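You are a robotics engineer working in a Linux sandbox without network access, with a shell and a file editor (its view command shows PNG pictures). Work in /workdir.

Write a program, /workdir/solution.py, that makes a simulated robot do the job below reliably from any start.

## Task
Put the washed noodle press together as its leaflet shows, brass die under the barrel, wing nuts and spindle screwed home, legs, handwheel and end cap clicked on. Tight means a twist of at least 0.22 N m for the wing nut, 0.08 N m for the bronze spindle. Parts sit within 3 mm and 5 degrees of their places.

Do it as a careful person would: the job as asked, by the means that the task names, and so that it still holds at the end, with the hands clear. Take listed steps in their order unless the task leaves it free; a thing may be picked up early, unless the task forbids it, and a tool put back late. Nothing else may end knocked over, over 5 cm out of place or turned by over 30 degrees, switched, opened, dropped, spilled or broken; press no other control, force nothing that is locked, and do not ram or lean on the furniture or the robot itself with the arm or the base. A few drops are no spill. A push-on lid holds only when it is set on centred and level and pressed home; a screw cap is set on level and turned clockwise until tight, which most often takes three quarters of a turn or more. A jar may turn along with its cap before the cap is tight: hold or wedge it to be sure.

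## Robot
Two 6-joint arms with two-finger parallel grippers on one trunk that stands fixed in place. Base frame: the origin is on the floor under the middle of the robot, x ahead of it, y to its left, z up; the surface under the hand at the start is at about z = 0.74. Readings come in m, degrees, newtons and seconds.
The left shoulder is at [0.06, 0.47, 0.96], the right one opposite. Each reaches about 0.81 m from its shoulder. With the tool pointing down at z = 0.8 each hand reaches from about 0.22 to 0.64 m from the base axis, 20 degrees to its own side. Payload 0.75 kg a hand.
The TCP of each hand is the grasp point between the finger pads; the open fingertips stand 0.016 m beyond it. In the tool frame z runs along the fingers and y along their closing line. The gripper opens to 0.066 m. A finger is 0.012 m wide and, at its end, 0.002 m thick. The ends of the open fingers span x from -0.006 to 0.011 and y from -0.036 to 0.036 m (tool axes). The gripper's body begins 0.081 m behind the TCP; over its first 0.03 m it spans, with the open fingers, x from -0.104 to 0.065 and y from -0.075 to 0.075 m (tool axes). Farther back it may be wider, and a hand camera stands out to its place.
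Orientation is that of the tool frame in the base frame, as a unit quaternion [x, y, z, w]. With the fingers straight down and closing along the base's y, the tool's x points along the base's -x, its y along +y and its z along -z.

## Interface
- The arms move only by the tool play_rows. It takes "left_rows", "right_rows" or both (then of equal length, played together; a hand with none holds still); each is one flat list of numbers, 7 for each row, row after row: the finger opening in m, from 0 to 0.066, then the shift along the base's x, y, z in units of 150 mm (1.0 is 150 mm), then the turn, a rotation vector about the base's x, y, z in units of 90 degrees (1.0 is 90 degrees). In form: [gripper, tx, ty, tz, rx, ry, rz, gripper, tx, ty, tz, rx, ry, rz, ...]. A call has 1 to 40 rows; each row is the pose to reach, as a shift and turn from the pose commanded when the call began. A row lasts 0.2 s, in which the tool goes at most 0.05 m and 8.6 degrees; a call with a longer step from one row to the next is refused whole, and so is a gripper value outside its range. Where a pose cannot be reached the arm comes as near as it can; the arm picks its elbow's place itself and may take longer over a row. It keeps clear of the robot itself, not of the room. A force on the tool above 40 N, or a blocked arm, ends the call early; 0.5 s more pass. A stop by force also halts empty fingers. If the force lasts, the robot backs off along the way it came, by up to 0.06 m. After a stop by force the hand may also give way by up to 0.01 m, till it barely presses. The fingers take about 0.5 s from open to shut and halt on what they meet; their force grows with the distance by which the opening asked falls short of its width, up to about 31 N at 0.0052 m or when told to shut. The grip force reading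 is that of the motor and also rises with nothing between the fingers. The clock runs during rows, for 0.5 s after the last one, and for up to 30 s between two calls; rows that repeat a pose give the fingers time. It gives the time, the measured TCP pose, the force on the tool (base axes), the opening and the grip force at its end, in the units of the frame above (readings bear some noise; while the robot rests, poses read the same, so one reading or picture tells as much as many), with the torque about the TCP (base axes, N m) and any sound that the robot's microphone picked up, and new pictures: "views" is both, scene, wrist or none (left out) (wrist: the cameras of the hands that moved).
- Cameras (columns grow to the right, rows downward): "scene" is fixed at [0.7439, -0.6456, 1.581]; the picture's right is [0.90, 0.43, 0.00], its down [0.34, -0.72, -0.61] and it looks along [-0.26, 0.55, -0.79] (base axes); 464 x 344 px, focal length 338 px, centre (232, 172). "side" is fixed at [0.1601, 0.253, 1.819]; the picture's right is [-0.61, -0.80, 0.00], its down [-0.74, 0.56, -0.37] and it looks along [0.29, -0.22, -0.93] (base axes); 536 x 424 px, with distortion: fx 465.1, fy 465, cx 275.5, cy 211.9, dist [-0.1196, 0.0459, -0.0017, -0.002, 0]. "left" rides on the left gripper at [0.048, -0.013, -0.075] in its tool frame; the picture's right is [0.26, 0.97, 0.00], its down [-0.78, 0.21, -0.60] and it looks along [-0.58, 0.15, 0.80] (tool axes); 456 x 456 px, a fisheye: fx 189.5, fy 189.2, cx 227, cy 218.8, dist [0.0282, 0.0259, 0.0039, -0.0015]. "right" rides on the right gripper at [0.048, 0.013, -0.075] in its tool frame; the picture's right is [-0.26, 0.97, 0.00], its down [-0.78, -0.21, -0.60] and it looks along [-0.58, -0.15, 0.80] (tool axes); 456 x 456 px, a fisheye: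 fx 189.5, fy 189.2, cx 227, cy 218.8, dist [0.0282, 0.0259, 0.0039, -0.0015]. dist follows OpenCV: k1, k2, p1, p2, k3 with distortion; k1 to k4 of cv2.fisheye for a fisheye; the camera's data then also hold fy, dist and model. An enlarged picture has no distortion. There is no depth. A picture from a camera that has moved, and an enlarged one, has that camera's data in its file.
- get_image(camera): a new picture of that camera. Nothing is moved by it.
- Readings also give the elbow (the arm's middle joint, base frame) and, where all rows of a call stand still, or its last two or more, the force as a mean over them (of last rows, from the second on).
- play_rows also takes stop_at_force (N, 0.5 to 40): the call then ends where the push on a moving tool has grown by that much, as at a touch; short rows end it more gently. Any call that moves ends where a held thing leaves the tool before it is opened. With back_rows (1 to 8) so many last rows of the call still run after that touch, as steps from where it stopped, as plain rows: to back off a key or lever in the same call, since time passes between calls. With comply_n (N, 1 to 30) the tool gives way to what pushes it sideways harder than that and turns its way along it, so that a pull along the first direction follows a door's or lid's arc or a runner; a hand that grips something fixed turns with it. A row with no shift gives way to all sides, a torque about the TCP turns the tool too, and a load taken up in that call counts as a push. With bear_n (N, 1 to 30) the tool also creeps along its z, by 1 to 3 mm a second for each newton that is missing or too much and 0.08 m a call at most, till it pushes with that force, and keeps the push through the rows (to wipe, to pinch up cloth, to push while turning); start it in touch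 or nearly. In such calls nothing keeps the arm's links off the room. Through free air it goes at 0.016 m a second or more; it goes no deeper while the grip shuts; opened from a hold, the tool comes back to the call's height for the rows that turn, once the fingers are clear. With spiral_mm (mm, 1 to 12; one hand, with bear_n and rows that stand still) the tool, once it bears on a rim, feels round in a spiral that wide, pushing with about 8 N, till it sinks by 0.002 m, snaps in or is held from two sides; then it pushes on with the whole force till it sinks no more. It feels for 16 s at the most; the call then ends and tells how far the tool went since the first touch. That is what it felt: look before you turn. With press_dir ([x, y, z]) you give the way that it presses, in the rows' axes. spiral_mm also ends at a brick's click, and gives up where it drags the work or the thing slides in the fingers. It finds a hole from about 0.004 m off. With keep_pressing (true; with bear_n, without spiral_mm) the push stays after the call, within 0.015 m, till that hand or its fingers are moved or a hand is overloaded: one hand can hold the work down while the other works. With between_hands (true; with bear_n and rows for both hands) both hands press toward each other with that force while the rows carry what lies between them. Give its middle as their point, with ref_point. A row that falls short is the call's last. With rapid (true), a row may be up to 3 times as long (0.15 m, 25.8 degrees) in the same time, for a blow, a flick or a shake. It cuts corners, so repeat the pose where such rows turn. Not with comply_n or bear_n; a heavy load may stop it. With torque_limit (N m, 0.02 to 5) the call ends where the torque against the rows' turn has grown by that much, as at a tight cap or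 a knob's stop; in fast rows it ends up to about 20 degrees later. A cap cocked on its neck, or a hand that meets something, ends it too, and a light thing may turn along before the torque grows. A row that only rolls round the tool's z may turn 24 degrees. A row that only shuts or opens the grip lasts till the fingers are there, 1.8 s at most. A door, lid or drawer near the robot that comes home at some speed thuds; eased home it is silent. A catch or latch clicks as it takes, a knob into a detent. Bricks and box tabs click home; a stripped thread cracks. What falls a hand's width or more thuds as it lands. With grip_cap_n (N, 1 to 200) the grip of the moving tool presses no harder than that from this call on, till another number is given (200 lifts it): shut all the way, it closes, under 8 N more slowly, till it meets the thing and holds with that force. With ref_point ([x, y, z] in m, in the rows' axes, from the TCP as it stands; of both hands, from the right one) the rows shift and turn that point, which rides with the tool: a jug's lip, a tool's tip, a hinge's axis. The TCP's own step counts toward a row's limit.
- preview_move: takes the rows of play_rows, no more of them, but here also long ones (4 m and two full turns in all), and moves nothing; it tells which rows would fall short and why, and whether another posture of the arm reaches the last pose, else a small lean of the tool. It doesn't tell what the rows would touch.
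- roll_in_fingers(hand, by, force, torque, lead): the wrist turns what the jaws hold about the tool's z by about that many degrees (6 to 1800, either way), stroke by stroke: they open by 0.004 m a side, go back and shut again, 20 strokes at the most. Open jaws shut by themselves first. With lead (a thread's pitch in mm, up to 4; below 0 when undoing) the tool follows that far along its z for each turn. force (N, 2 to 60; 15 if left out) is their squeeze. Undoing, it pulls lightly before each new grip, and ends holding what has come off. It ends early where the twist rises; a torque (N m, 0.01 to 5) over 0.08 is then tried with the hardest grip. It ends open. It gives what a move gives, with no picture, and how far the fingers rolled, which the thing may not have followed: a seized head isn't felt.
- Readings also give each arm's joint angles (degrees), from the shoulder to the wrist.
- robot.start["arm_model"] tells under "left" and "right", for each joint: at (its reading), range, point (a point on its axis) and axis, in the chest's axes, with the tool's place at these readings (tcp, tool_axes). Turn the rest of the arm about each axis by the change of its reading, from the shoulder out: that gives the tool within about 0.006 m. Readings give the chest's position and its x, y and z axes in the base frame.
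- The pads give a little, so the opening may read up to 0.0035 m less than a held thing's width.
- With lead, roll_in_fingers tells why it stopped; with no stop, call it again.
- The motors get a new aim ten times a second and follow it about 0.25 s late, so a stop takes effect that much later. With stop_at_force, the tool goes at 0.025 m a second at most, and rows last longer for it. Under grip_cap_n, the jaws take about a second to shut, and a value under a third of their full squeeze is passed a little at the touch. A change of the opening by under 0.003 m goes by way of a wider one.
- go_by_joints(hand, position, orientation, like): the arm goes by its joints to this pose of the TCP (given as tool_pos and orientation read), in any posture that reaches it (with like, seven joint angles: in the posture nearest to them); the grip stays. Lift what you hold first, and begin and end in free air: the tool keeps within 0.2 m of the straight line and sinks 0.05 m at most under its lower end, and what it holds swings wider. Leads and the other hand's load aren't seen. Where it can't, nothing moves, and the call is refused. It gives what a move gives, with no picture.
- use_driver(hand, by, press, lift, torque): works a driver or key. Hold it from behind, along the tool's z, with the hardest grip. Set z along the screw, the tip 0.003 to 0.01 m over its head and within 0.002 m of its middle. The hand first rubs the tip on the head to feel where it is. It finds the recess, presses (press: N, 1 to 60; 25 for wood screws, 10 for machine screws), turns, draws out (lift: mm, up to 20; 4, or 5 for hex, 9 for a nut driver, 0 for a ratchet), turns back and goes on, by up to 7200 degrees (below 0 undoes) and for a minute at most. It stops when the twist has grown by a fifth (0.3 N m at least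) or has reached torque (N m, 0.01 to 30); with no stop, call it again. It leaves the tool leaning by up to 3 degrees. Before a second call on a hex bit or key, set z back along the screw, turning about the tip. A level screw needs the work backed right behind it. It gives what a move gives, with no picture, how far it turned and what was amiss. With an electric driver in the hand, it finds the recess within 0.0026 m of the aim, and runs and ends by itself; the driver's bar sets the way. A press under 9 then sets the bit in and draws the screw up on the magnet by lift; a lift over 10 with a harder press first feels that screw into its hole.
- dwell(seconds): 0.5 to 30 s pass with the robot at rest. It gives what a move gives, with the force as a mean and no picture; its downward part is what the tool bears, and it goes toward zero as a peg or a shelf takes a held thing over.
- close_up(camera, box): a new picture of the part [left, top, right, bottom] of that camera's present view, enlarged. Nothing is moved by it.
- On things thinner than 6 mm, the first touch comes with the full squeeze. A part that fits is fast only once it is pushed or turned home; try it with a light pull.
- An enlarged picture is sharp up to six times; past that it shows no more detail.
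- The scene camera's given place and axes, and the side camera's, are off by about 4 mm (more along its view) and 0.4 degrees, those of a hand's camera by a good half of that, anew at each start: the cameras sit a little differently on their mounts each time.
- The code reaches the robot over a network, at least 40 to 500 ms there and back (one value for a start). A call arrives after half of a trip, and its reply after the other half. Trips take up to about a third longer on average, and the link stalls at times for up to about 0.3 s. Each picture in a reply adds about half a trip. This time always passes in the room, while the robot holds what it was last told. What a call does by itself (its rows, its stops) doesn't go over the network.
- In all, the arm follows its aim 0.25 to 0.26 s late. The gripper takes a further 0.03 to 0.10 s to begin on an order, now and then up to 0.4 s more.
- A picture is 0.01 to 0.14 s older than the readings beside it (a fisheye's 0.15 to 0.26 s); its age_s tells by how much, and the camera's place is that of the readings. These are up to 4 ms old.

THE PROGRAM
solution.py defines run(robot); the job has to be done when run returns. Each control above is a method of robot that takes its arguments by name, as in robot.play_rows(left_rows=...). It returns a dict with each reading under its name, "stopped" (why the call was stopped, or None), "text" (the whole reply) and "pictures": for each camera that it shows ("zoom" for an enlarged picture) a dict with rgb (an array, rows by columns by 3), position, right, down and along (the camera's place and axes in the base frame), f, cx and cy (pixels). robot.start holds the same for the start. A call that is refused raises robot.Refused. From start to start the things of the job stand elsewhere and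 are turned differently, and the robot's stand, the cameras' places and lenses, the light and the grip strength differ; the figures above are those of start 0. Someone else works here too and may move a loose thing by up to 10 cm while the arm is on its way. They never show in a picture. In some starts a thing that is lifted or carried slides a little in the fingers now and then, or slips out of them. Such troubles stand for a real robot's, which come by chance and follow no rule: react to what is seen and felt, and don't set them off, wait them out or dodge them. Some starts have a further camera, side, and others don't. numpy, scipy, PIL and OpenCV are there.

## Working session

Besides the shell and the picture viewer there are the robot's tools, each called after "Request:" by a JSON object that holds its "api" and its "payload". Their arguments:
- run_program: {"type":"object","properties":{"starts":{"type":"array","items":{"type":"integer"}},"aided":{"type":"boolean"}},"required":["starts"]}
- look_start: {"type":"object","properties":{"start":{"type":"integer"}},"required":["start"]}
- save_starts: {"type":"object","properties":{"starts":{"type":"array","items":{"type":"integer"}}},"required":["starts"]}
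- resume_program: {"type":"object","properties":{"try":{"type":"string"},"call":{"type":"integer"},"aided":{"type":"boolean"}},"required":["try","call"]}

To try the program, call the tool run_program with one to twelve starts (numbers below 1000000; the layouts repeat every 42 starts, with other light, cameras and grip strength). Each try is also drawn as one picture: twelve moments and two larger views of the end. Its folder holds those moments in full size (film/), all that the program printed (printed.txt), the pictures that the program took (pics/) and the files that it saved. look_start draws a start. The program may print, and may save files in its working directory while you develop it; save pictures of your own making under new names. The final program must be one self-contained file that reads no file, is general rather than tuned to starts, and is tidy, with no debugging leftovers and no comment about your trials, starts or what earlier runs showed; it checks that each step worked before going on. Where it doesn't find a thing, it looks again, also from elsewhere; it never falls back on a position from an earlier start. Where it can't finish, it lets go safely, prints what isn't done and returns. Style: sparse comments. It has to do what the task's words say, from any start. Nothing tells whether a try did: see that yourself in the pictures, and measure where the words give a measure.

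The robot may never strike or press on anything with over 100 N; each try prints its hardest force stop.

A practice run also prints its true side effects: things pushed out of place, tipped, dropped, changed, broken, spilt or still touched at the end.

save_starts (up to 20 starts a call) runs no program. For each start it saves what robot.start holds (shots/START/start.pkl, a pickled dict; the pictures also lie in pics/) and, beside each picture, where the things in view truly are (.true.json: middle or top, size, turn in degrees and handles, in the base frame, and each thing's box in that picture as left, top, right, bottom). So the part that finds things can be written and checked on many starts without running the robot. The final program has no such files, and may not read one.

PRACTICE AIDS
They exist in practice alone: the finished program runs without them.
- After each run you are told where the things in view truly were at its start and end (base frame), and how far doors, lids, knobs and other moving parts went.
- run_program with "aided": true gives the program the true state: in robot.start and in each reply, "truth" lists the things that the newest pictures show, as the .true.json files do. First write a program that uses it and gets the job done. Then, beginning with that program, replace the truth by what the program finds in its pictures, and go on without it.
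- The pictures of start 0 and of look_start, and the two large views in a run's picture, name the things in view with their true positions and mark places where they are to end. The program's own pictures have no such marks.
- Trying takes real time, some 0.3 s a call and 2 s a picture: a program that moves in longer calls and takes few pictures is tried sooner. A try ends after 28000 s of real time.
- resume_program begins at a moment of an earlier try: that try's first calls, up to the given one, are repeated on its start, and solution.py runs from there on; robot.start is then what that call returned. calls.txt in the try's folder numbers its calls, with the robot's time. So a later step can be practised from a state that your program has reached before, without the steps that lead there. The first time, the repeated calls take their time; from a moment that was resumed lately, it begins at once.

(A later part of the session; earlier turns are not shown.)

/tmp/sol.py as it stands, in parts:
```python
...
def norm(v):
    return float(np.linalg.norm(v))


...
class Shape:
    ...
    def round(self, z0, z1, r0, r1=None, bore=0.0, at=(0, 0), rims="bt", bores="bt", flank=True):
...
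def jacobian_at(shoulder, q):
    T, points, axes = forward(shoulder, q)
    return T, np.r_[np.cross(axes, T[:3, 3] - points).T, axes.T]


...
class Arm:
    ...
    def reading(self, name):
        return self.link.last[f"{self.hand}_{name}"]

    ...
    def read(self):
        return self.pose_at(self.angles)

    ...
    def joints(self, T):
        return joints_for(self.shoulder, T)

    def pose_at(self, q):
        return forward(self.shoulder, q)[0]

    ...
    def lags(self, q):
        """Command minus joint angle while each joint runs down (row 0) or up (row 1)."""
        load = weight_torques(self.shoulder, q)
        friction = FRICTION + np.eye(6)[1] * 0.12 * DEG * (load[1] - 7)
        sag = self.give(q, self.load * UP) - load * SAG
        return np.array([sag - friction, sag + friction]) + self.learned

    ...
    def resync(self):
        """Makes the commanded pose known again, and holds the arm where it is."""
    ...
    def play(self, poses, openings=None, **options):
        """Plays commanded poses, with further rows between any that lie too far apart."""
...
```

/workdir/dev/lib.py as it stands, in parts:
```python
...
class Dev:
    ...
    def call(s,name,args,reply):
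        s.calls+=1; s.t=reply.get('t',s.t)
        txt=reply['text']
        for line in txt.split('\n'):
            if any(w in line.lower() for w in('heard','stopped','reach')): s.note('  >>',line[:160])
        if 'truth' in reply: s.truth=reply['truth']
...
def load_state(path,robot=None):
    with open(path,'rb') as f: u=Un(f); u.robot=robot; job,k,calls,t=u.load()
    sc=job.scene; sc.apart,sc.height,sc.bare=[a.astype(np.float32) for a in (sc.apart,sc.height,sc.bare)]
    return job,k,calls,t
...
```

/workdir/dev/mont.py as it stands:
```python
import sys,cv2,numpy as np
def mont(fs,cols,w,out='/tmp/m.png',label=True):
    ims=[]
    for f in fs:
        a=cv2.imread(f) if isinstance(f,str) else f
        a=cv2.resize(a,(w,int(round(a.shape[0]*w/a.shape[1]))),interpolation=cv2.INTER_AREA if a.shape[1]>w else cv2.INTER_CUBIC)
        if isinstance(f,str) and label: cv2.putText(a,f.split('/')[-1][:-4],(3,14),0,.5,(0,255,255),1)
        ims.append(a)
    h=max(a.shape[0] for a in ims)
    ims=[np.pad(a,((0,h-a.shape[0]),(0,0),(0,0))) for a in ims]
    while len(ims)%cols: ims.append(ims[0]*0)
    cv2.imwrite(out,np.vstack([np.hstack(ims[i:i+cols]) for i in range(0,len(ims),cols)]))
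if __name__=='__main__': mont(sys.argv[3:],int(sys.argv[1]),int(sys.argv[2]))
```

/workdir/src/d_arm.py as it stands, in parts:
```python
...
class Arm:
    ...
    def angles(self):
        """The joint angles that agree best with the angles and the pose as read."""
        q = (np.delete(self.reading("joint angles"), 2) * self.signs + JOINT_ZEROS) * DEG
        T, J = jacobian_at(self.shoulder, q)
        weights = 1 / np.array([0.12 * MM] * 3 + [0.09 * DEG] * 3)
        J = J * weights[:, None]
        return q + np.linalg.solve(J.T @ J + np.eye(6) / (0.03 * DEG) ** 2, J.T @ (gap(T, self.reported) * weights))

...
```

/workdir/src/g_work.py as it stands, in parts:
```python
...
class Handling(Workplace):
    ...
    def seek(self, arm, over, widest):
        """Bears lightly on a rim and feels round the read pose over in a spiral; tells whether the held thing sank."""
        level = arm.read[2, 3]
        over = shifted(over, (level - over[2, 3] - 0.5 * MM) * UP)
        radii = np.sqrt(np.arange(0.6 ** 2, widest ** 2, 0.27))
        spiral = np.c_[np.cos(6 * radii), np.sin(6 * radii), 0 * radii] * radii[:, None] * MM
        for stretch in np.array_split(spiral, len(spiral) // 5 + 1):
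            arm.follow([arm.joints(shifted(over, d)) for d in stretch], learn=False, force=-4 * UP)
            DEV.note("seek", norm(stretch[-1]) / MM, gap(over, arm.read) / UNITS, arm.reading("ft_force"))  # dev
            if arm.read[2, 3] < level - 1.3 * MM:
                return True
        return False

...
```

View /tmp/m.png

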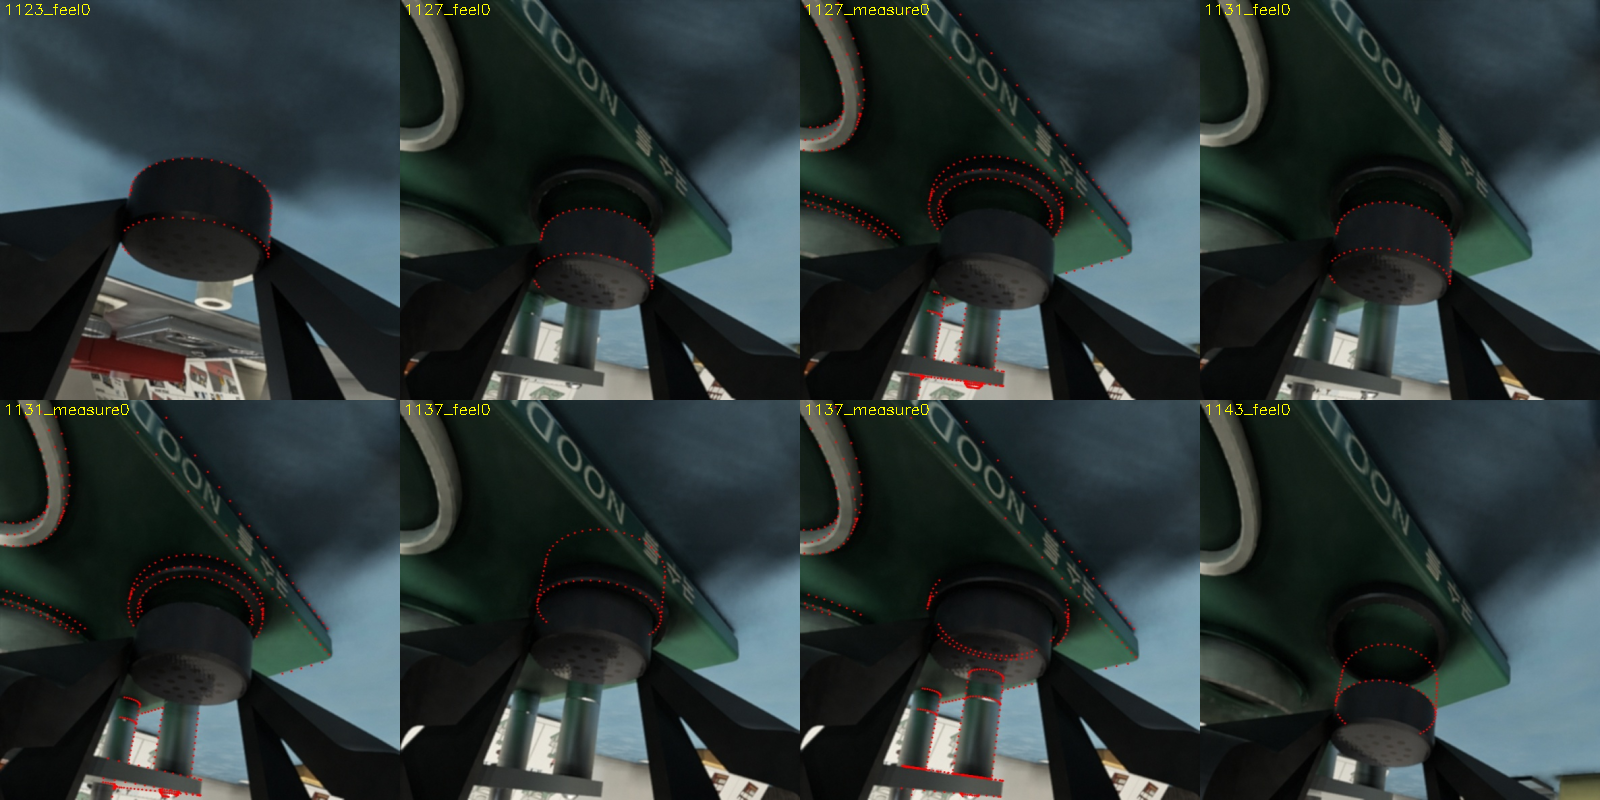

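```bash
cd /workdir; awk '/STEP 7 /,/STEP 9 /' runs/028_start7/log.txt | grep -E "PLAN|lowered|seen at|TROUBLE|inspect|seek|hover|width" | cut -c1-110 | tail -62; cd runs/028_start7/dbg; ls | grep -E "measure0|inspect" | awk -F_ '$1>=400' | tr '\n' ' ' | cut -c1-900
```

```text
383 604s width 42.40 32.70
391 622s hover [-0.2 -1.3 -24.5 1.1 0.1 0.0]
395 625s hover [-0.1 -1.7 -18.4 0.3 -0.0 0.1]
398 630s lowered 4.00 [-0.6 -0.7 5.0 -0.3 0.1 0.1]
399 631s lowered -1.50 [-0.2 -1.1 4.8 -0.5 0.0 -0.0]
401 636s lowered -3.00 [-0.4 -0.8 4.7 -0.6 0.2 0.3]
404 637s seen at [-0.6 3.9 -3.1 -1.6 -0.4 0.4]
404 637s TROUBLE Setback('it did not go in') put<set_down<advance<complete
410 645s TROUBLE Setback('it is not to be made out in the fingers') measure<put<set_down<advance
412 650s REPLAN True [0.350 -0.050]
417 664s hover [0.6 1.7 -13.0 0.3 -0.1 0.1]
421 667s hover [0.7 -0.8 -8.1 -0.1 -0.2 0.1]
425 672s lowered -1.50 [0.5 -1.0 -0.5 -0.1 -0.0 0.1]
427 676s PLAN brass die left 9.38 seat tilt 45.00 [0.350 -0.050] [0.517 0.023]
435 686s width 42.30 32.40
443 705s hover [-0.7 -1.0 -24.0 0.9 0.5 0.1]
447 708s hover [0.0 0.2 -18.2 0.0 0.1 0.0]
449 711s lowered 4.00 [-0.5 -0.6 4.9 -0.1 0.0 -0.2]
450 713s lowered -1.50 [-0.4 -1.0 4.4 -0.6 0.0 -0.1]
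453 714s seen at [-0.5 3.8 -3.2 -1.4 -0.5 -0.1]
453 714s TROUBLE Setback('it did not go in') put<set_down<advance<complete
459 722s hover [-0.5 4.1 -17.9 2.3 0.8 0.1]
463 726s TROUBLE Setback('it is not to be made out in the fingers') measure<put<set_down<advance
465 730s REPLAN True [0.520 0.160]
469 738s hover [1.1 0.8 -11.7 0.2 -0.1 -0.1]
473 741s hover [-0.7 0.8 -8.2 0.1 0.0 0.1]
475 745s lowered -1.50 [0.4 0.5 -3.0 0.3 -0.0 0.2]
477 748s PLAN brass die left 9.07 seat tilt 45.00 [0.520 0.160] [0.517 0.023]
485 759s width 42.90 33.00
492 769s hover [0.3 0.2 -23.2 0.3 0.1 0.4]
496 773s hover [1.3 -0.7 -15.3 -0.5 -0.0 -0.0]
498 776s lowered 4.00 [-0.1 -0.6 5.1 -0.3 -0.2 -0.1]
499 778s lowered -1.50 [0.4 -1.2 4.7 -0.6 -0.5 -0.3]
501 782s lowered -3.00 [0.8 -1.0 4.6 -0.4 -0.6 -0.3]
504 784s seen at [0.3 5.8 -2.8 0.6 -1.7 -0.3]
504 784s TROUBLE Setback('it did not go in') put<set_down<advance<complete
510 792s hover [-0.2 4.7 -18.1 4.3 -0.5 0.3]
514 795s hover [0.4 -2.3 4.5 -0.6 0.2 -0.1]
518 799s hover [-0.5 -10.1 -3.9 -5.9 -0.3 -0.0]
522 803s hover [-0.9 -7.4 -2.6 -3.1 1.2 0.0]
526 807s hover [-0.8 -8.3 -4.8 -3.5 0.4 0.1]
530 813s lowered 4.00 [-1.1 -0.0 -0.7 0.2 0.3 -0.2]
531 814s lowered -1.50 [-0.8 0.5 -1.7 0.2 0.1 0.1]
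534 816s seen at [-0.5 3.0 -2.7 0.9 -0.2 0.1]
539 821s inspect brass die 0.66 50 [-0.4 3.0 0.8 -2.1 -0.1 0.0]
539 821s PLAN barrel left 8.11 seat tilt 30.00 [0.324 0.219] [0.517 0.023]
548 841s width 58.10 33.00
556 857s hover [-0.8 -1.6 -27.9 0.3 -0.1 -0.3]
560 860s hover [-0.5 0.5 -23.1 0.0 0.2 0.1]
564 867s lowered -1.00 [4.9 -5.5 21.1 -2.5 -2.1 0.2]
565 869s seek 1.20 [-0.3 0.6 -7.3 0.2 0.7 0.0] [17.3, -21.5, -3.5]
566 871s lowered -1.50 [4.9 -2.9 5.3 -1.0 -1.2 0.1]
568 876s lowered -3.00 [1.4 -1.8 6.1 -1.3 -0.9 0.1]
571 877s seen at [4.6 -3.8 7.3 -2.8 -4.2 0.1]
571 877s TROUBLE Setback('it did not go in') put<set_down<advance<complete
577 886s hover [-0.0 1.0 -17.6 0.9 0.9 0.0]
581 889s hover [1.1 -0.8 -12.4 0.1 -0.1 -0.0]
585 896s lowered -1.00 [3.0 0.3 3.9 -0.5 -0.7 0.2]
586 898s seek 1.20 [-0.1 1.2 -4.8 -0.1 0.4 0.2] [15.6, -17.6, -4.6]
587 899s lowered -1.50 [-0.6 0.1 -0.9 -0.4 0.0 -0.1]
590 900s seen at [-0.1 0.8 0.1 -0.3 -0.3 -0.1]
595 905s inspect barrel 0.71 84 [-1.0 0.7 -2.9 0.6 1.7 0.0]
0404_measure0.jpg 0417_measure0.jpg 0421_measure0.jpg 0443_measure0.jpg 0447_measure0.jpg 0453_measure0.jpg 0459_measure0.jpg 0469_measure0.jpg 0473_measure0.jpg 0492_measure0.jpg 0496_measure0.jpg 0504_measure0.jpg 0510_measure0.jpg 0514_measure0.jpg 0518_measure0.jpg 0522_measure0.jpg 0526_measure0.jpg 0534_measure0.jpg 0539_inspect0.jpg 0556_measure0.jpg 0560_measure0.jpg 0571_measure0.jpg 0577_measure0.jpg 0581_measure0.jpg 0590_measure0.jpg 0595_inspect0.jpg 0613_measure0.jpg 0617_measure0.jpg 0625_measure0.jpg 0631_measure0.jpg 0635_measure0.jpg 0645_measure0.jpg 0651_measure0.jpg 0655_measure0.jpg 0677_measure0.jpg 0681_measure0.jpg 0691_measure0.jpg 0697_measure0.jpg 0701_measure0.jpg 0710_measure0.jpg 0716_measure0.jpg 0720_measure0.jpg 0741_measure0.jpg 0745_measure0.jpg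 0755_measure0.jpg 0761_measure0.jpg 0765_measure0.jpg 0775_measure0.jpg 0781_measure0.jpg 0785_measure0.jpg 
```

```bash
cd /workdir/runs/028_start7/dbg; python3 /workdir/dev/mont.py 4 400 0395_measure0.jpg 0404_measure0.jpg 0447_measure0.jpg 0453_measure0.jpg 0496_measure0.jpg 0504_measure0.jpg 0534_measure0.jpg 0539_inspect0.jpg
```

```text
(no output)
```

View /tmp/m.png

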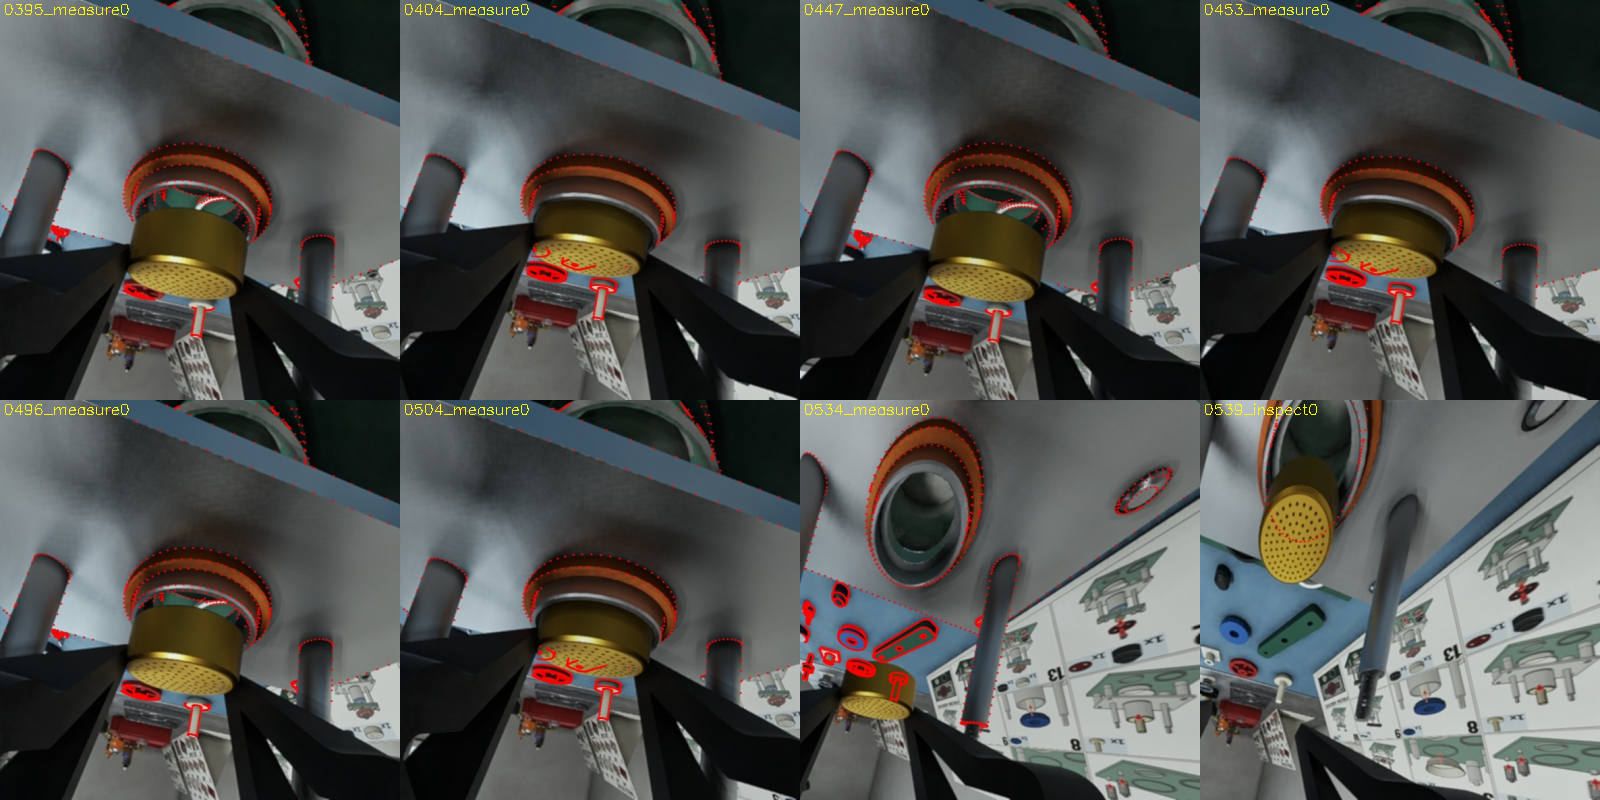

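```bash
cd /workdir; for s in 7 13; do awk '/STEP 5 /,/STEP 6 /' runs/028_start$s/log.txt | grep -v -E "locate|host|>>" | head -24 | cut -c1-170; echo; done
```

```text
203 316s === STEP 5 table
203 316s PLAN table left 28.73 rest tilt 0.00 [0.578 0.230] [0.490 0.220]
206 331s sight table 0.70 260 [-0.9 -0.0 0.9 0.3 -0.4 -0.3]
209 336s sight table 0.66 260 [-0.7 -0.1 0.2 0.1 -0.0 0.2]
210 338s at grasp [-0.4 0.1 0.0 0.1 0.1 -0.1]
211 339s width 49.70 33.30
212 342s load 8.00
214 343s feel 0.66 260 [-0.5 0.2 -0.1 -0.0 -0.6 -0.0]
216 346s TROUBLE Stopped('the left arm was stopped (stopped in row 10 (left hand): the force on the tool pa play<follow<travel<put
220 352s TROUBLE Stopped('the left arm was stopped (stopped in row 8 (left hand): the force on the tool pas play<follow<travel<put
222 354s REPLAN True [0.490 0.220]
224 358s TROUBLE Stopped('the left arm was stopped (stopped in row 9 (left hand): the force on the tool pas play<follow<travel<put
226 361s REPLAN True [0.490 0.220]
228 363s TROUBLE Stopped('the left arm was stopped (stopped in row 4 (left hand): the force on the tool pas play<follow<travel<put
230 366s REPLAN True [0.490 0.220]
232 369s TROUBLE Stopped('the left arm was stopped (stopped in row 5 (left hand): the force on the tool pas play<follow<travel<put
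234 371s REPLAN True [0.490 0.220]
236 374s TROUBLE Stopped('the left arm was stopped (stopped in row 8 (left hand): the force on the tool pas play<follow<travel<put
238 377s REPLAN True [0.490 0.220]
242 383s feel 0.68 260 [0.1 0.0 0.1 -0.0 0.0 0.1]
242 383s hover [0.0 -2.3 -17.7 0.1 -0.0 -0.0]
246 387s feel 0.68 260 [-0.0 -0.0 0.0 0.0 0.0 -0.0]
246 387s hover [-2.3 0.3 -12.3 0.3 0.3 0.1]
250 390s feel 0.68 260 [0.0 -0.0 0.0 0.0 -0.0 0.0]

298 514s === STEP 5 table
298 514s PLAN table left 39.34 rest tilt 0.00 [0.532 0.210] [0.480 0.140]
301 527s sight table 0.76 260 [-0.1 -0.8 1.0 -0.0 -0.3 0.2]
304 532s sight table 0.75 260 [-0.2 0.1 -0.2 0.1 -0.0 0.2]
305 533s at grasp [-1.1 0.3 -1.1 0.1 0.3 0.1]
306 535s width 49.90 32.90
307 537s load 8.00
309 538s feel 0.74 260 [-0.7 0.3 0.2 0.0 -0.9 1.6]
313 546s feel 0.73 260 [-0.6 -0.0 0.1 0.4 -1.5 1.0]
313 546s hover [2.6 -1.0 -0.9 -1.5 0.0 1.0]
317 549s feel 0.76 260 [0.1 0.0 -0.0 0.1 0.1 0.0]
317 549s hover [0.4 -1.4 -5.8 -0.1 -0.1 0.2]
318 551s above [-0.1 0.2 5.9 -0.3 0.1 0.0]
319 552s lowered -1.50 [0.4 -1.3 1.2 -0.4 0.1 0.0]
319 552s inside 1.16 False
321 558s PLAN table left 21.88 seat tilt 60.00 [0.480 0.140] [0.524 -0.057]
325 574s sight table 0.76 224 [2.1 -1.3 1.0 -0.3 -0.1 -0.4]
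328 578s sight table 0.79 219 [-0.2 -0.1 -0.0 -0.1 0.0 0.0]
329 580s at grasp [-1.0 -0.2 0.6 0.1 0.4 -0.3]
330 582s width 49.80 33.10
331 584s load 7.61
333 585s feel 0.79 204 [0.1 0.3 0.0 -0.4 -0.0 -0.5]
338 601s feel 0.70 197 [0.9 0.5 0.6 -3.1 -0.2 -1.2]
338 601s hover [-0.8 -0.6 -25.8 -0.0 -0.1 -3.3]
```

View /workdir/runs/028_start13/film.png

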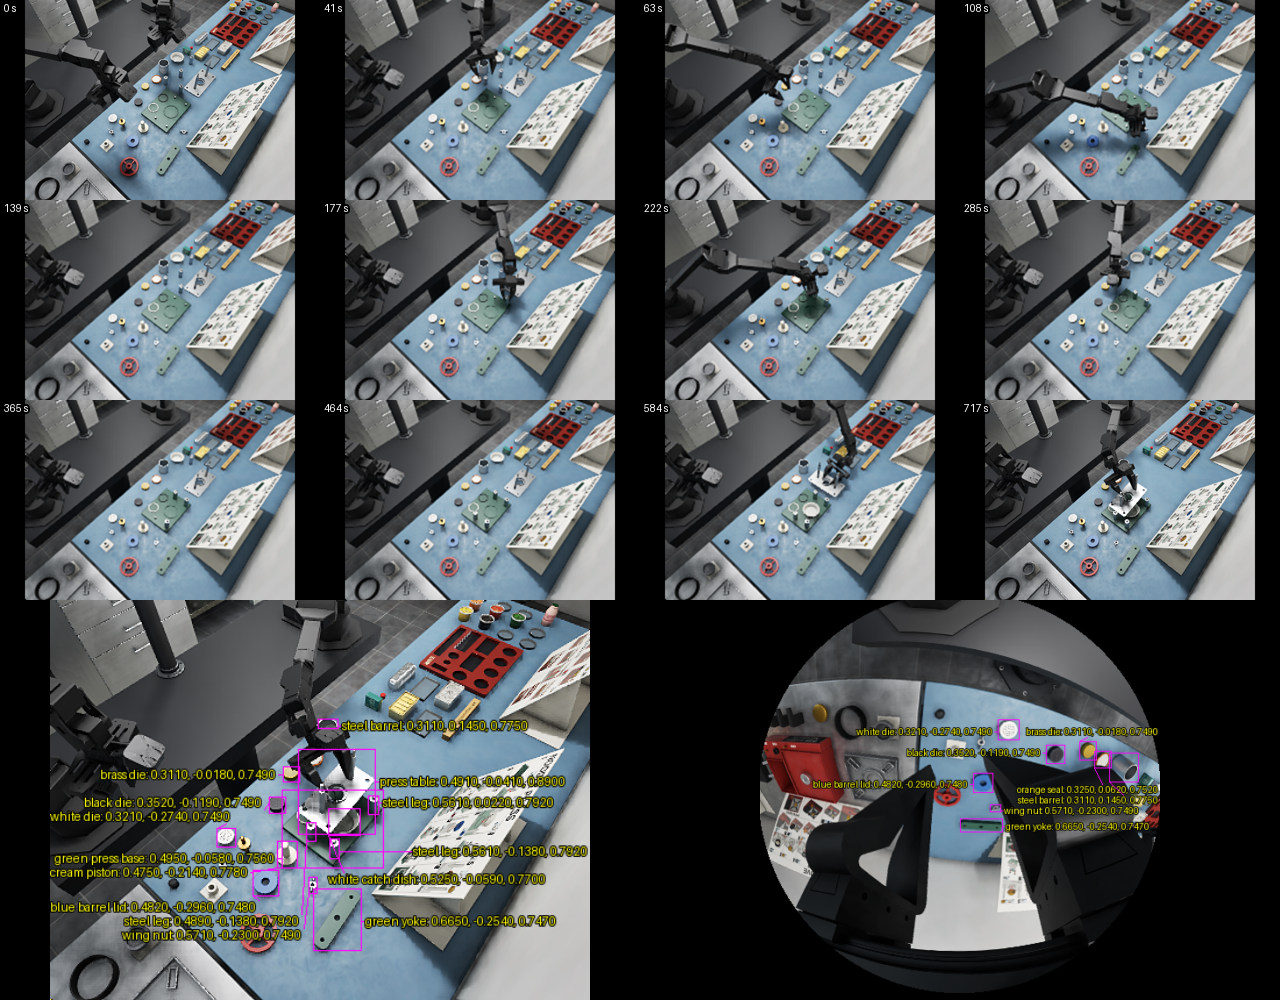

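```bash
cd /workdir; awk '$1>=338 && $1<=362' runs/028_start13/log.txt | grep -v -E "locate|host|>>" | cut -c1-200; sed -n 336,352p runs/028_start13/calls.txt | cut -c1-260; echo; sed -n 212,221p runs/028_start7/calls.txt | cut -c1-260; grep -h "seek\|pressed" runs/028_start*/log.txt | python3 -c "
import sys,re,numpy as np
F=np.array([[float(x) for x in re.findall(r'\[([-\d., ]+)\]\$',l.strip())[0].split(',')] for l in sys.stdin]); print(np.percentile(np.linalg.norm(F,axis=1),[50,90,99,100]))"
```

```text
338 601s feel 0.70 197 [0.9 0.5 0.6 -3.1 -0.2 -1.2]
338 601s hover [-0.8 -0.6 -25.8 -0.0 -0.1 -3.3]
340 604s TROUBLE Stopped('the left arm was stopped (stopped in row 4 (left hand): the force on the tool pas play<follow<line<put
344 610s TROUBLE Stopped('the left arm was stopped (stopped in row 5 (left hand): the force on the tool pas play<follow<travel<put
346 613s REPLAN True [0.480 0.140]
348 617s TROUBLE Stopped('the left arm was stopped (stopped in row 5 (left hand): the force on the tool pas play<follow<travel<put
350 620s REPLAN True [0.480 0.140]
352 624s TROUBLE Stopped('the left arm was stopped (stopped in row 3 (left hand): the force on the tool pas play<follow<travel<put
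354 628s REPLAN True [0.480 0.140]
356 632s TROUBLE Stopped('the left arm was stopped (stopped in row 4 (left hand): the force on the tool pas play<follow<travel<put
358 635s REPLAN True [0.480 0.140]
360 640s TROUBLE Stopped('the left arm was stopped (stopped in row 5 (left hand): the force on the tool pas play<follow<travel<put
362 643s REPLAN True [0.480 0.140]
336 600.8 s dwell
337 600.9 s close_up
338 601.1 s get_image
339 602.9 s play_rows
340 603.8 s go_by_joints
341 605.2 s dwell
342 607.1 s play_rows
343 608.6 s play_rows
344 609.5 s go_by_joints
345 611.0 s dwell
346 612.9 s play_rows
347 616.0 s play_rows
348 616.9 s go_by_joints
349 618.4 s dwell
350 620.2 s play_rows
351 623.2 s play_rows
352 624.1 s go_by_joints

212 341.5 s play_rows
213 342.8 s dwell
214 342.9 s close_up
215 345.6 s play_rows
216 346.4 s go_by_joints
217 347.9 s dwell
218 349.0 s play_rows
219 351.2 s play_rows
220 352.0 s go_by_joints
221 353.5 s dwell
[19.69008856 27.46455956 30.83051025 32.88571118]
```

```bash
cd /workdir; cat > solution.py <<'EOF'
import sys; sys.path.insert(0,'/workdir/dev')
from lib import *
def run(robot):
    job,_,_,_=load_state('/workdir/runs/028_start13/state_5.pkl',robot); job.link.last.update(robot.start)
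    arm=job.arms[0]; arm.load=7.6; arm.opening=0.0; arm.resync()
    def rep(tag):
        q=arm.angles; lead=arm.joints(arm.command)-q; F=np.array(arm.reading('ft_force')); M=np.array(arm.reading('moment'))
        tau=jacobian_at(arm.shoulder,q)[1].T@np.r_[F,M]; r=rot(UP*-q[0])@F
        print(f'{tag:10s}',(q/DEG).round(1),(lead/DEG).round(2),r.round(0),tau.round(1))
    def go(tag,cmds):
        try: arm.play([arm.pose_at(c) for c in cmds])
        except Stopped: tag+='STOP'
        rep(tag)
    rep('start'); q=arm.angles; print(arm.lags(q)/DEG)
    E=np.eye(6)*DEG
    c=arm.joints(arm.command)
    go('up',[c-E[1]*k+E[4]*k for k in np.linspace(0,6,8)[1:]])
    for s,e in ((0,0),(0,.8),(.8,.8),(-.8,.8),(-.8,-.8),(.8,-.8),(0,-.8),(0,0)):
        q=arm.angles; lo,hi=arm.lags(q); c=q+(lo+hi)/2+(hi-lo)/2*[0,s,e,0,0,0]; go(f'st{s},{e}',[c,c])
    for s,e,ss in ((0,-3,0),(0,3,0),(-2,0,0),(2,0,0),(-1.5,3,0),(1.5,-3,0),(0,-3,-.7),(0,3,.7)):
        q=arm.angles; lo,hi=arm.lags(q); c=q+(lo+hi)/2+(hi-lo)/2*[0,np.sign(s)+ss,np.sign(e),0,0,0]
        go(f'mv{s},{e}',[c+(E[1]*s+E[2]*e)*k for k in np.linspace(0,1,7)])
    for s,e in ((-3,6),(3,-6)):
        q=arm.angles; lo,hi=arm.lags(q); c=q+(lo+hi)/2+(hi-lo)/2*[0,np.sign(s),np.sign(e),0,0,0]+E[1]*s+E[2]*e; T=arm.pose_at(c)
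        r=job.link.call("go_by_joints", hand=arm.hand, position=T[:3, 3].tolist(), like=list(arm.reading("joint angles")),orientation=Rotation.from_matrix(T[:3, :3]).as_quat().tolist())
        arm.command=T; rep('gbj'); print(r['stopped'],r['t'])
EOF
```

```text
(no output)
```

Request:
{"api": "resume_program", "payload": {"try": "028_start13", "call": 338}}

```text
start 13: the program ran to its end; ended at 629 s after 21 calls; force stops 1, the hardest at 40 N; side effects: np table is still touched; picture: runs/029_start13/film.png
truly, at the start (base frame, m): green press base middle [0.495, -0.058, 0.756], turned -90.0 degrees; white catch dish middle [0.318, 0.269, 0.754], turned -161.0 degrees; press table middle [0.532, 0.208, 0.807], turned -90.0 degrees; brass die middle [0.311, -0.018, 0.749], turned -35.0 degrees; black die middle [0.352, -0.119, 0.749], turned -67.0 degrees; white die middle [0.321, -0.274, 0.749], turned -159.0 degrees; orange seal middle [0.325, 0.062, 0.752], turned -90.0 degrees; steel barrel middle [0.311, 0.145, 0.775], turned -19.0 degrees; cream piston middle [0.475, -0.214, 0.778], turned -105.0 degrees; blue barrel lid middle [0.482, -0.296, 0.748], turned -15.0 degrees; green yoke middle [0.665, -0.254, 0.747], turned -86.0 degrees; steel leg middle [0.404, 0.296, 0.775], turned 19.0 degrees; steel leg middle [0.417, 0.171, 0.775], turned -107.0 degrees; steel leg middle [0.484, 0.081, 0.775], turned -109.0 degrees; steel leg middle [0.383, 0.074, 0.775], turned -88.0 degrees; wing nut middle [0.64, -0.103, 0.749], turned -145.0 degrees
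truly, at the end (base frame, m): green press base middle [0.495, -0.058, 0.756], turned -90.0 degrees; white catch dish middle [0.525, -0.059, 0.77], turned 40.0 degrees; press table middle [0.525, -0.044, 0.896], turned 99.0 degrees; brass die middle [0.311, -0.018, 0.749], turned -35.0 degrees; black die middle [0.352, -0.119, 0.749], turned -67.0 degrees; white die middle [0.321, -0.274, 0.749], turned -159.0 degrees; orange seal middle [0.325, 0.062, 0.752], turned -90.0 degrees; steel barrel middle [0.311, 0.145, 0.775], turned -19.0 degrees; cream piston middle [0.475, -0.214, 0.778], turned -105.0 degrees; blue barrel lid middle [0.482, -0.296, 0.748], turned -15.0 degrees; green yoke middle [0.665, -0.254, 0.747], turned -86.0 degrees; steel leg middle [0.489, -0.138, 0.792], turned -20.0 degrees; steel leg middle [0.561, -0.138, 0.792], turned -143.0 degrees; steel leg middle [0.561, 0.022, 0.792], turned -179.0 degrees; steel leg middle [0.489, 0.022, 0.792], turned -118.0 degrees; wing nut middle [0.572, -0.231, 0.749], turned -61.0 degrees
1.  -6.] [ 2.8  5.7  5.3 -1.3  2.3  0.1]
st0,0      [-60.9 -18.8  36.9  67.4  49.4 -89.4] [ 0.02 -2.78 -0.67  0.85  0.03 -0.03] [-12.   1.  -6.] [ 2.   5.3  4.7 -1.3  1.7  0. ]
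st0,0.8    [-60.9 -18.8  36.9  67.4  49.5 -89.1] [ 0.02 -2.76 -0.45  0.85 -0.03 -0.31] [ 6.  0. -7.] [-0.6  4.2  1.6 -0.6 -0.9  0.1]
st0.8,0.8  [-60.9 -18.8  36.9  67.3  49.6 -89.2] [ 0.   -1.54 -0.47  0.94 -0.06  0.07] [-12.   1.  -2.] [ 2.2  2.2  2.9 -0.7  1.7  0. ]
st-0.8,0.8 [-60.9 -18.8  36.9  67.1  49.7 -89. ] [ 0.03 -3.97 -0.44  1.04 -0.04 -0.22] [ 10.   1. -12.] [-1.1  6.9  2.6 -1.1 -1.8 -0. ]
st-0.8,-0.8 [-60.9 -18.8  36.6  67.   49.9 -88.6] [ 0.03 -3.97 -0.72  0.95 -0.15 -0.42] [ -9.   0. -10.] [ 1.3  7.9  5.8 -1.8  1.3  0. ]
st0.8,-0.8 [-60.9 -18.8  36.4  66.9  50.1 -88.4] [-0.02 -1.53 -0.81  0.94 -0.17 -0.22] [-25.   1.  -0.] [ 3.7  2.4  4.8 -1.1  3.9  0. ]
st0,-0.8   [-60.9 -18.8  36.2  66.4  50.3 -87.9] [ 0.03 -2.76 -0.83  1.36 -0.15 -0.52] [-19.   1.  -6.] [ 2.6  5.7  5.8 -1.4  2.8  0.1]
st0,0      [-60.9 -18.8  36.1  66.4  50.3 -88.3] [ 0.01 -2.78 -0.67  0.86  0.03  0.36] [10.  0. -7.] [-1.1  3.9  1.  -0.7 -1.5 -0. ]
mv0,-3     [-60.9 -18.8  33.1  66.3  50.3 -88.2] [ 0.01 -2.75 -1.1   0.95  0.01 -0.12] [-19.  -0.  -7.] [ 2.3  5.8  5.7 -1.6  2.8  0. ]
mv0,3      [-60.9 -18.9  36.2  66.3  50.1 -88.3] [ 0.02 -2.71 -0.48  0.85  0.12  0.07] [19. -0. -8.] [-2.7  3.6 -0.5 -0.2 -2.9  0. ]
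mv-2,0     [-60.9 -18.9  36.   66.   50.2 -88.1] [ 0.05 -6.28 -0.55  1.17 -0.   -0.21] [ 33.   0. -20.] [-4.6 11.   1.8 -1.3 -5.3  0.1]
mv2,0      [-60.9 -17.7  36.2  66.1  50.  -89.1] [-0.05 -0.45 -0.97  0.75  0.2   0.97] [-18.   0.   2.] [ 2.7 -0.   2.4 -0.9  2.8 -0.4]
mv-1.5,3   [-60.9 -19.4  39.1  66.   49.9 -90. ] [ 0.04 -4.13 -0.27  0.94  0.19  0.88] [ 34.  -1. -13.] [-5.1  5.1 -2.  -0.3 -5.3 -0.3]
mv1.5,-3   [-60.9 -17.8  36.1  65.6  50.  -89.7] [-0.03 -1.26 -1.09  1.22 -0.07 -0.33] [-29.   0.  -1.] [ 3.8  3.3  5.8 -1.6  4.3 -0.1]
mv0,-3     [-60.9 -17.7  33.3  65.4  50.1 -89.6] [ 0.04 -3.95 -1.27  1.03 -0.04 -0.12] [ -2.   0. -11.] [ 0.3  7.7  4.6 -1.7  0.1 -0.1]
mv0,3      [-60.9 -17.7  36.3  65.4  49.9 -89.9] [-0.01 -1.65 -0.42  0.87  0.17  0.29] [12. -1. -2.] [-2.   0.1 -1.6  0.3 -1.9  0.1]
gbj        [-60.9 -20.9  42.2  65.9  49.6 -89.9] [ 0.06 -4.17 -0.28  0.34  0.34 -0.03] [ 32.  -1. -12.] [-4.7  5.  -2.1  0.  -5.1  0.1]
None 627.5
gbj        [-60.9 -18.1  36.9  65.6  49.5 -90. ] [-0.03 -0.94 -1.73  1.09  0.21  0.06] [-27.  -1.  -0.] [ 3.3  3.2  5.7 -1.5  4.4 -0.1]
None 628.5
```

```bash
cd /workdir; head -5 runs/029_start13/printed.txt; for s in 0 2 5 7 13 15 17 18; do echo $s $(awk '/STEP 5 /,/STEP 6 /' runs/028_start$s/log.txt | grep -E "load|PLAN|hover" | awk '{if($3=="load")printf "L%s ",$4; else if($3=="PLAN") printf "| %s %s t%s ",$5,$7,$9; else printf "h%s ",$6}'); done; grep -h " load " runs/028_start{5,17}/log.txt | awk '{printf "%s ",$4}'
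```

```text
start      [-60.9 -18.8  37.   68.   45.2 -89.3] [ 0.01 -2.79 -0.74  0.89  0.13 -0.22] [ 3.  0. -8.] [-0.3  5.   2.5 -0.7 -0.3  0.1]
[[-0.14 -4.33 -1.1   0.66 -0.1  -0.15]
 [ 0.17 -1.24 -0.4   0.92  0.12  0.1 ]]
upSTOP     [-60.9 -18.8  37.   67.4  49.4 -89.4] [ 0.02 -2.77 -0.78  1.15  0.11 -0.22] [-15.   1.  -6.] [ 2.8  5.7  5.3 -1.3  2.3  0.1]
st0,0      [-60.9 -18.8  36.9  67.4  49.4 -89.4] [ 0.02 -2.78 -0.67  0.85  0.03 -0.03] [-12.   1.  -6.] [ 2.   5.3  4.7 -1.3  1.7  0. ]
0 | left seat t45.00 L8.00 h-28.4 h-23.1 h-21.6 h-20.1
2 | left rest t0.00 L8.00 h-15.1 h-10.4 | left seat t50.00 L8.00 h-25.4 h-21.2
5 | left rest t0.00 L8.00 h-14.5 h-10.2 | left seat t50.00 L8.00 h-24.1 h-19.3
7 | left rest t0.00 L8.00 h0.220] h0.220] h0.220] h0.220] h0.220] h-17.7 h-12.3 h-9.0 | left seat t50.00 L7.16 h-19.8 h-11.5
13 | left rest t0.00 L8.00 h-0.9 h-5.8 | left seat t60.00 L7.61 h-25.8 h0.140] h0.140] h0.140] h0.140] h0.140] h0.140] h0.140] h0.140] h0.140] h0.140] h0.140] h0.140] h0.140] h0.140]
15 | left seat t5.00 L7.69 h-26.0 h-19.2
17 | left seat t45.00 L8.00 h-22.9 h-11.1 h-14.4
18 | left drag t10.00 | left seat t40.00 L8.00 h-27.1 h-20.7
2.42 2.46 2.85 6.68 2.17 8.00 8.00 0.52 2.13 3.57 0.00 0.78 2.62 2.96 0.00 2.02 2.01 0.80 0.00 0.00 0.00 2.88 0.88 1.92 2.83 3.31 1.86 3.09 2.11 8.00 0.54 0.41 2.99 3.65 0.63 1.66 4.43 1.42 1.60 3.32 1.70 1.51 1.42 0.00 0.00 
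```

```bash
cd /workdir; cat > solution.py <<'EOF'
import sys; sys.path.insert(0,'/workdir/dev')
from lib import *
def run(robot):
    job,_,_,_=load_state('/workdir/runs/028_start13/state_5.pkl',robot); job.link.last.update(robot.start)
    arm=job.arms[0]; arm.load=7.6; arm.opening=0.0; arm.resync()
    out=open('exp.txt','w')
    def rep(tag):
        q=arm.angles; lead=arm.joints(arm.command)-q; F=np.array(arm.reading('ft_force'))
        r=rot(UP*-q[0])@F
        print(f'{tag:10s}',(q/DEG)[1:3].round(1),(lead/DEG)[1:3].round(2),r.round(0),file=out,flush=True)
    def go(tag,cmds):
        try: arm.play([arm.pose_at(c) for c in cmds])
        except Stopped: tag+='STOP'
        rep(tag)
    E=np.eye(6)*DEG
    def rel(tag,s,e,n=2,w=0):
        c=arm.joints(arm.command); go(tag,[c+(E[1]*s+E[2]*e+E[4]*w)*k for k in np.linspace(0,1,n+1)[1:]])
    rel('ebias',0,-.3)
    for k in range(10): rel('up',-.6,0)
    rel('up',-6,0,8,4)
    rel('upfast',-4,0,2,3)
    for k in range(4): rel('down',1.5,0)
    rel('e+',0,2,3)
    for k in range(4): rel('up e+',-1.3,.3)
    for k in range(7): rel('in',-2.5,5,6)
    for k in range(7): rel('out',2.5,-5,3)
    for s,e in ((-10,14),(10,-14),(-10,14)):
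        c=arm.joints(arm.command)+E[1]*s+E[2]*e; T=arm.pose_at(c)
        r=job.link.call("go_by_joints", hand=arm.hand, position=T[:3, 3].tolist(), like=list(arm.reading("joint angles")),orientation=Rotation.from_matrix(T[:3, :3]).as_quat().tolist())
        arm.command=T; rep('gbj'); print(r['stopped'],r['t'],file=out,flush=True)
EOF
```

```text
(no output)
```

Request:
{"api": "resume_program", "payload": {"try": "028_start13", "call": 338}}

```text
start 13: the program ran to its end; ended at 657 s after 50 calls; force stops 10, the hardest at 40 N; side effects: none; picture: runs/030_start13/film.png
truly, at the start (base frame, m): green press base middle [0.495, -0.058, 0.756], turned -90.0 degrees; white catch dish middle [0.318, 0.269, 0.754], turned -161.0 degrees; press table middle [0.532, 0.208, 0.807], turned -90.0 degrees; brass die middle [0.311, -0.018, 0.749], turned -35.0 degrees; black die middle [0.352, -0.119, 0.749], turned -67.0 degrees; white die middle [0.321, -0.274, 0.749], turned -159.0 degrees; orange seal middle [0.325, 0.062, 0.752], turned -90.0 degrees; steel barrel middle [0.311, 0.145, 0.775], turned -19.0 degrees; cream piston middle [0.475, -0.214, 0.778], turned -105.0 degrees; blue barrel lid middle [0.482, -0.296, 0.748], turned -15.0 degrees; green yoke middle [0.665, -0.254, 0.747], turned -86.0 degrees; steel leg middle [0.404, 0.296, 0.775], turned 19.0 degrees; steel leg middle [0.417, 0.171, 0.775], turned -107.0 degrees; steel leg middle [0.484, 0.081, 0.775], turned -109.0 degrees; steel leg middle [0.383, 0.074, 0.775], turned -88.0 degrees; wing nut middle [0.64, -0.103, 0.749], turned -145.0 degrees
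truly, at the end (base frame, m): green press base middle [0.494, -0.057, 0.756], turned -90.0 degrees; white catch dish middle [0.523, -0.052, 0.779], turned 39.0 degrees; press table middle [0.486, 0.041, 0.834], turned 117.0 degrees; brass die middle [0.311, -0.018, 0.749], turned -35.0 degrees; black die middle [0.352, -0.119, 0.749], turned -67.0 degrees; white die middle [0.321, -0.274, 0.749], turned -159.0 degrees; orange seal middle [0.325, 0.062, 0.752], turned -90.0 degrees; steel barrel middle [0.311, 0.145, 0.775], turned -19.0 degrees; cream piston middle [0.475, -0.214, 0.778], turned -105.0 degrees; blue barrel lid middle [0.482, -0.296, 0.748], turned -15.0 degrees; green yoke middle [0.665, -0.254, 0.747], turned -86.0 degrees; steel leg middle [0.489, -0.137, 0.792], turned -19.0 degrees; steel leg middle [0.561, -0.137, 0.792], turned -143.0 degrees; steel leg middle [0.56, 0.023, 0.792], turned -178.0 degrees; steel leg middle [0.488, 0.023, 0.793], turned -121.0 degrees; wing nut middle [0.572, -0.231, 0.749], turned -61.0 degrees
```

```bash
cd /workdir; cat runs/030_start13/exp.txt
```

```text
ebias      [-18.8  36.9] [-2.8  -0.97] [ 1. -1. -6.]
up         [-18.8  36.7] [-3.4  -0.75] [-11.   1.  -8.]
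up         [-18.8  36.6] [-3.97 -0.64] [  1.  -0. -10.]
up         [-18.8  36.5] [-4.56 -0.54] [ 10.  -0. -13.]
up         [-18.9  36.5] [-5.1  -0.55] [ 19.  -1. -15.]
up         [-18.9  36.5] [-5.67 -0.55] [ 22.  -0. -18.]
up         [-19.   36.5] [-6.2  -0.54] [ 29.   0. -20.]
upSTOP     [-19.   36.7] [-2.8  -0.76] [-5.  1. -7.]
up         [-19.   36.6] [-3.4  -0.67] [-8.  1. -8.]
up         [-19.   36.6] [-3.98 -0.63] [ 15.  -1. -11.]
up         [-19.1  36.6] [-4.52 -0.65] [  5.   1. -13.]
upSTOP     [-19.1  36.6] [-2.79 -0.75] [-6. -0. -8.]
upfast     [-19.1  36.5] [-6.8  -0.68] [ 25.   1. -22.]
downSTOP   [-19.1  36.6] [-2.83 -0.62] [-20.   1.  -6.]
down       [-19.2  36.6] [-1.3  -0.66] [ 5. -1. -2.]
down       [-17.5  36.6] [-1.47 -0.66] [-28.   0.  -0.]
down       [-17.2  36.6] [-0.23 -0.65] [-9. -2.  6.]
e+         [-17.2  37.1] [-0.27  0.85] [18.  0.  7.]
up e+      [-17.5  37.7] [-1.25  0.56] [33.  0.  0.]
up e+      [-17.6  37.8] [-2.41  0.78] [29.  2. -5.]
up e+      [-18.1  38.4] [-3.28  0.45] [28.  1. -9.]
up e+      [-18.5  39. ] [-4.14  0.16] [ 30.   1. -13.]
in         [-21.4  44.3] [-3.72 -0.13] [ 21.   0. -10.]
in         [-24.2  49.3] [-3.45 -0.13] [29. -0. -9.]
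in         [-27.1  54.2] [-3.09  0.03] [27. -0. -8.]
in         [-28.1  59.2] [-4.51 -0.01] [ 24.   0. -15.]
inSTOP     [-30.2  62.4] [-2.44 -0.64] [ 2.  2. -9.]
inSTOP     [-30.6  63.5] [-2.42 -0.64] [-0.  1. -8.]
inSTOP     [-31.2  65. ] [-2.42 -0.62] [ 2.  1. -8.]
out        [-30.2  60.7] [-0.89 -1.33] [-20.   1.  -0.]
outSTOP    [-27.8  56.9] [-2.51 -0.95] [-2.  0. -5.]
out        [-27.   52.4] [-0.78 -1.46] [-25.  -0.   0.]
out        [-24.3  47.3] [-0.98 -1.35] [-36.  -1.   0.]
outSTOP    [-23.3  45.1] [-2.62 -0.82] [-18.   0.  -5.]
outSTOP    [-22.   40.6] [-2.69 -0.73] [-12.  -0.  -6.]
outSTOP    [-21.3  36.7] [-2.74 -0.72] [-14.   1.  -6.]
gbj        [-30.7  49.9] [-3.34  0.03] [23. -1. -6.]
None 654.7
gbj        [-23.7  36.9] [-0.33 -0.92] [-26.   1.   2.]
None 655.8
gbj        [-30.7  49.3] [-3.32  0.67] [22.  1. -5.]
None 657.0
```

```bash
cd /workdir; python3 - <<'EOF'
s=open('solution.py').read()
s=s[:s.index("    rel('ebias'")]+'''    def gbj(s,e,w=0):
        c=arm.joints(arm.command)+E[1]*s+E[2]*e+E[4]*w; T=arm.pose_at(c)
        r=job.link.call("go_by_joints", hand=arm.hand, position=T[:3, 3].tolist(), like=list(arm.reading("joint angles")),orientation=Rotation.from_matrix(T[:3, :3]).as_quat().tolist())
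        arm.command=T; rep('gbj'+str(r['stopped'])+f"{r['t']:.1f}")
    for k in range(6): gbj(-2,0)
    gbj(-6,0,4)
    for k in range(3): gbj(-3,5)
    for k in range(5): rel('in',-3,5,6)
    for k in range(4): rel('out',2.5,-5,3)
'''
open('solution.py','w').write(s)
EOF
```

```text
(no output)
```

Request:
{"api": "resume_program", "payload": {"try": "028_start13", "call": 338}}

```text
start 13: the program ran to its end; ended at 628 s after 24 calls; force stops 12, the hardest at 40 N; side effects: np table is still touched; picture: runs/031_start13/film.png
truly, at the start (base frame, m): green press base middle [0.495, -0.058, 0.756], turned -90.0 degrees; white catch dish middle [0.318, 0.269, 0.754], turned -161.0 degrees; press table middle [0.532, 0.208, 0.807], turned -90.0 degrees; brass die middle [0.311, -0.018, 0.749], turned -35.0 degrees; black die middle [0.352, -0.119, 0.749], turned -67.0 degrees; white die middle [0.321, -0.274, 0.749], turned -159.0 degrees; orange seal middle [0.325, 0.062, 0.752], turned -90.0 degrees; steel barrel middle [0.311, 0.145, 0.775], turned -19.0 degrees; cream piston middle [0.475, -0.214, 0.778], turned -105.0 degrees; blue barrel lid middle [0.482, -0.296, 0.748], turned -15.0 degrees; green yoke middle [0.665, -0.254, 0.747], turned -86.0 degrees; steel leg middle [0.404, 0.296, 0.775], turned 19.0 degrees; steel leg middle [0.417, 0.171, 0.775], turned -107.0 degrees; steel leg middle [0.484, 0.081, 0.775], turned -109.0 degrees; steel leg middle [0.383, 0.074, 0.775], turned -88.0 degrees; wing nut middle [0.64, -0.103, 0.749], turned -145.0 degrees
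truly, at the end (base frame, m): green press base middle [0.495, -0.058, 0.756], turned -90.0 degrees; white catch dish middle [0.526, -0.057, 0.77], turned 39.0 degrees; press table middle [0.497, 0.01, 0.861], turned 101.0 degrees; brass die middle [0.311, -0.018, 0.749], turned -35.0 degrees; black die middle [0.352, -0.119, 0.749], turned -67.0 degrees; white die middle [0.321, -0.274, 0.749], turned -159.0 degrees; orange seal middle [0.325, 0.062, 0.752], turned -90.0 degrees; steel barrel middle [0.311, 0.145, 0.775], turned -19.0 degrees; cream piston middle [0.475, -0.214, 0.778], turned -105.0 degrees; blue barrel lid middle [0.482, -0.296, 0.748], turned -15.0 degrees; green yoke middle [0.665, -0.254, 0.747], turned -86.0 degrees; steel leg middle [0.489, -0.138, 0.792], turned -20.0 degrees; steel leg middle [0.561, -0.138, 0.792], turned -143.0 degrees; steel leg middle [0.562, 0.022, 0.792], turned -179.0 degrees; steel leg middle [0.49, 0.022, 0.792], turned -118.0 degrees; wing nut middle [0.572, -0.231, 0.749], turned -61.0 degrees
```

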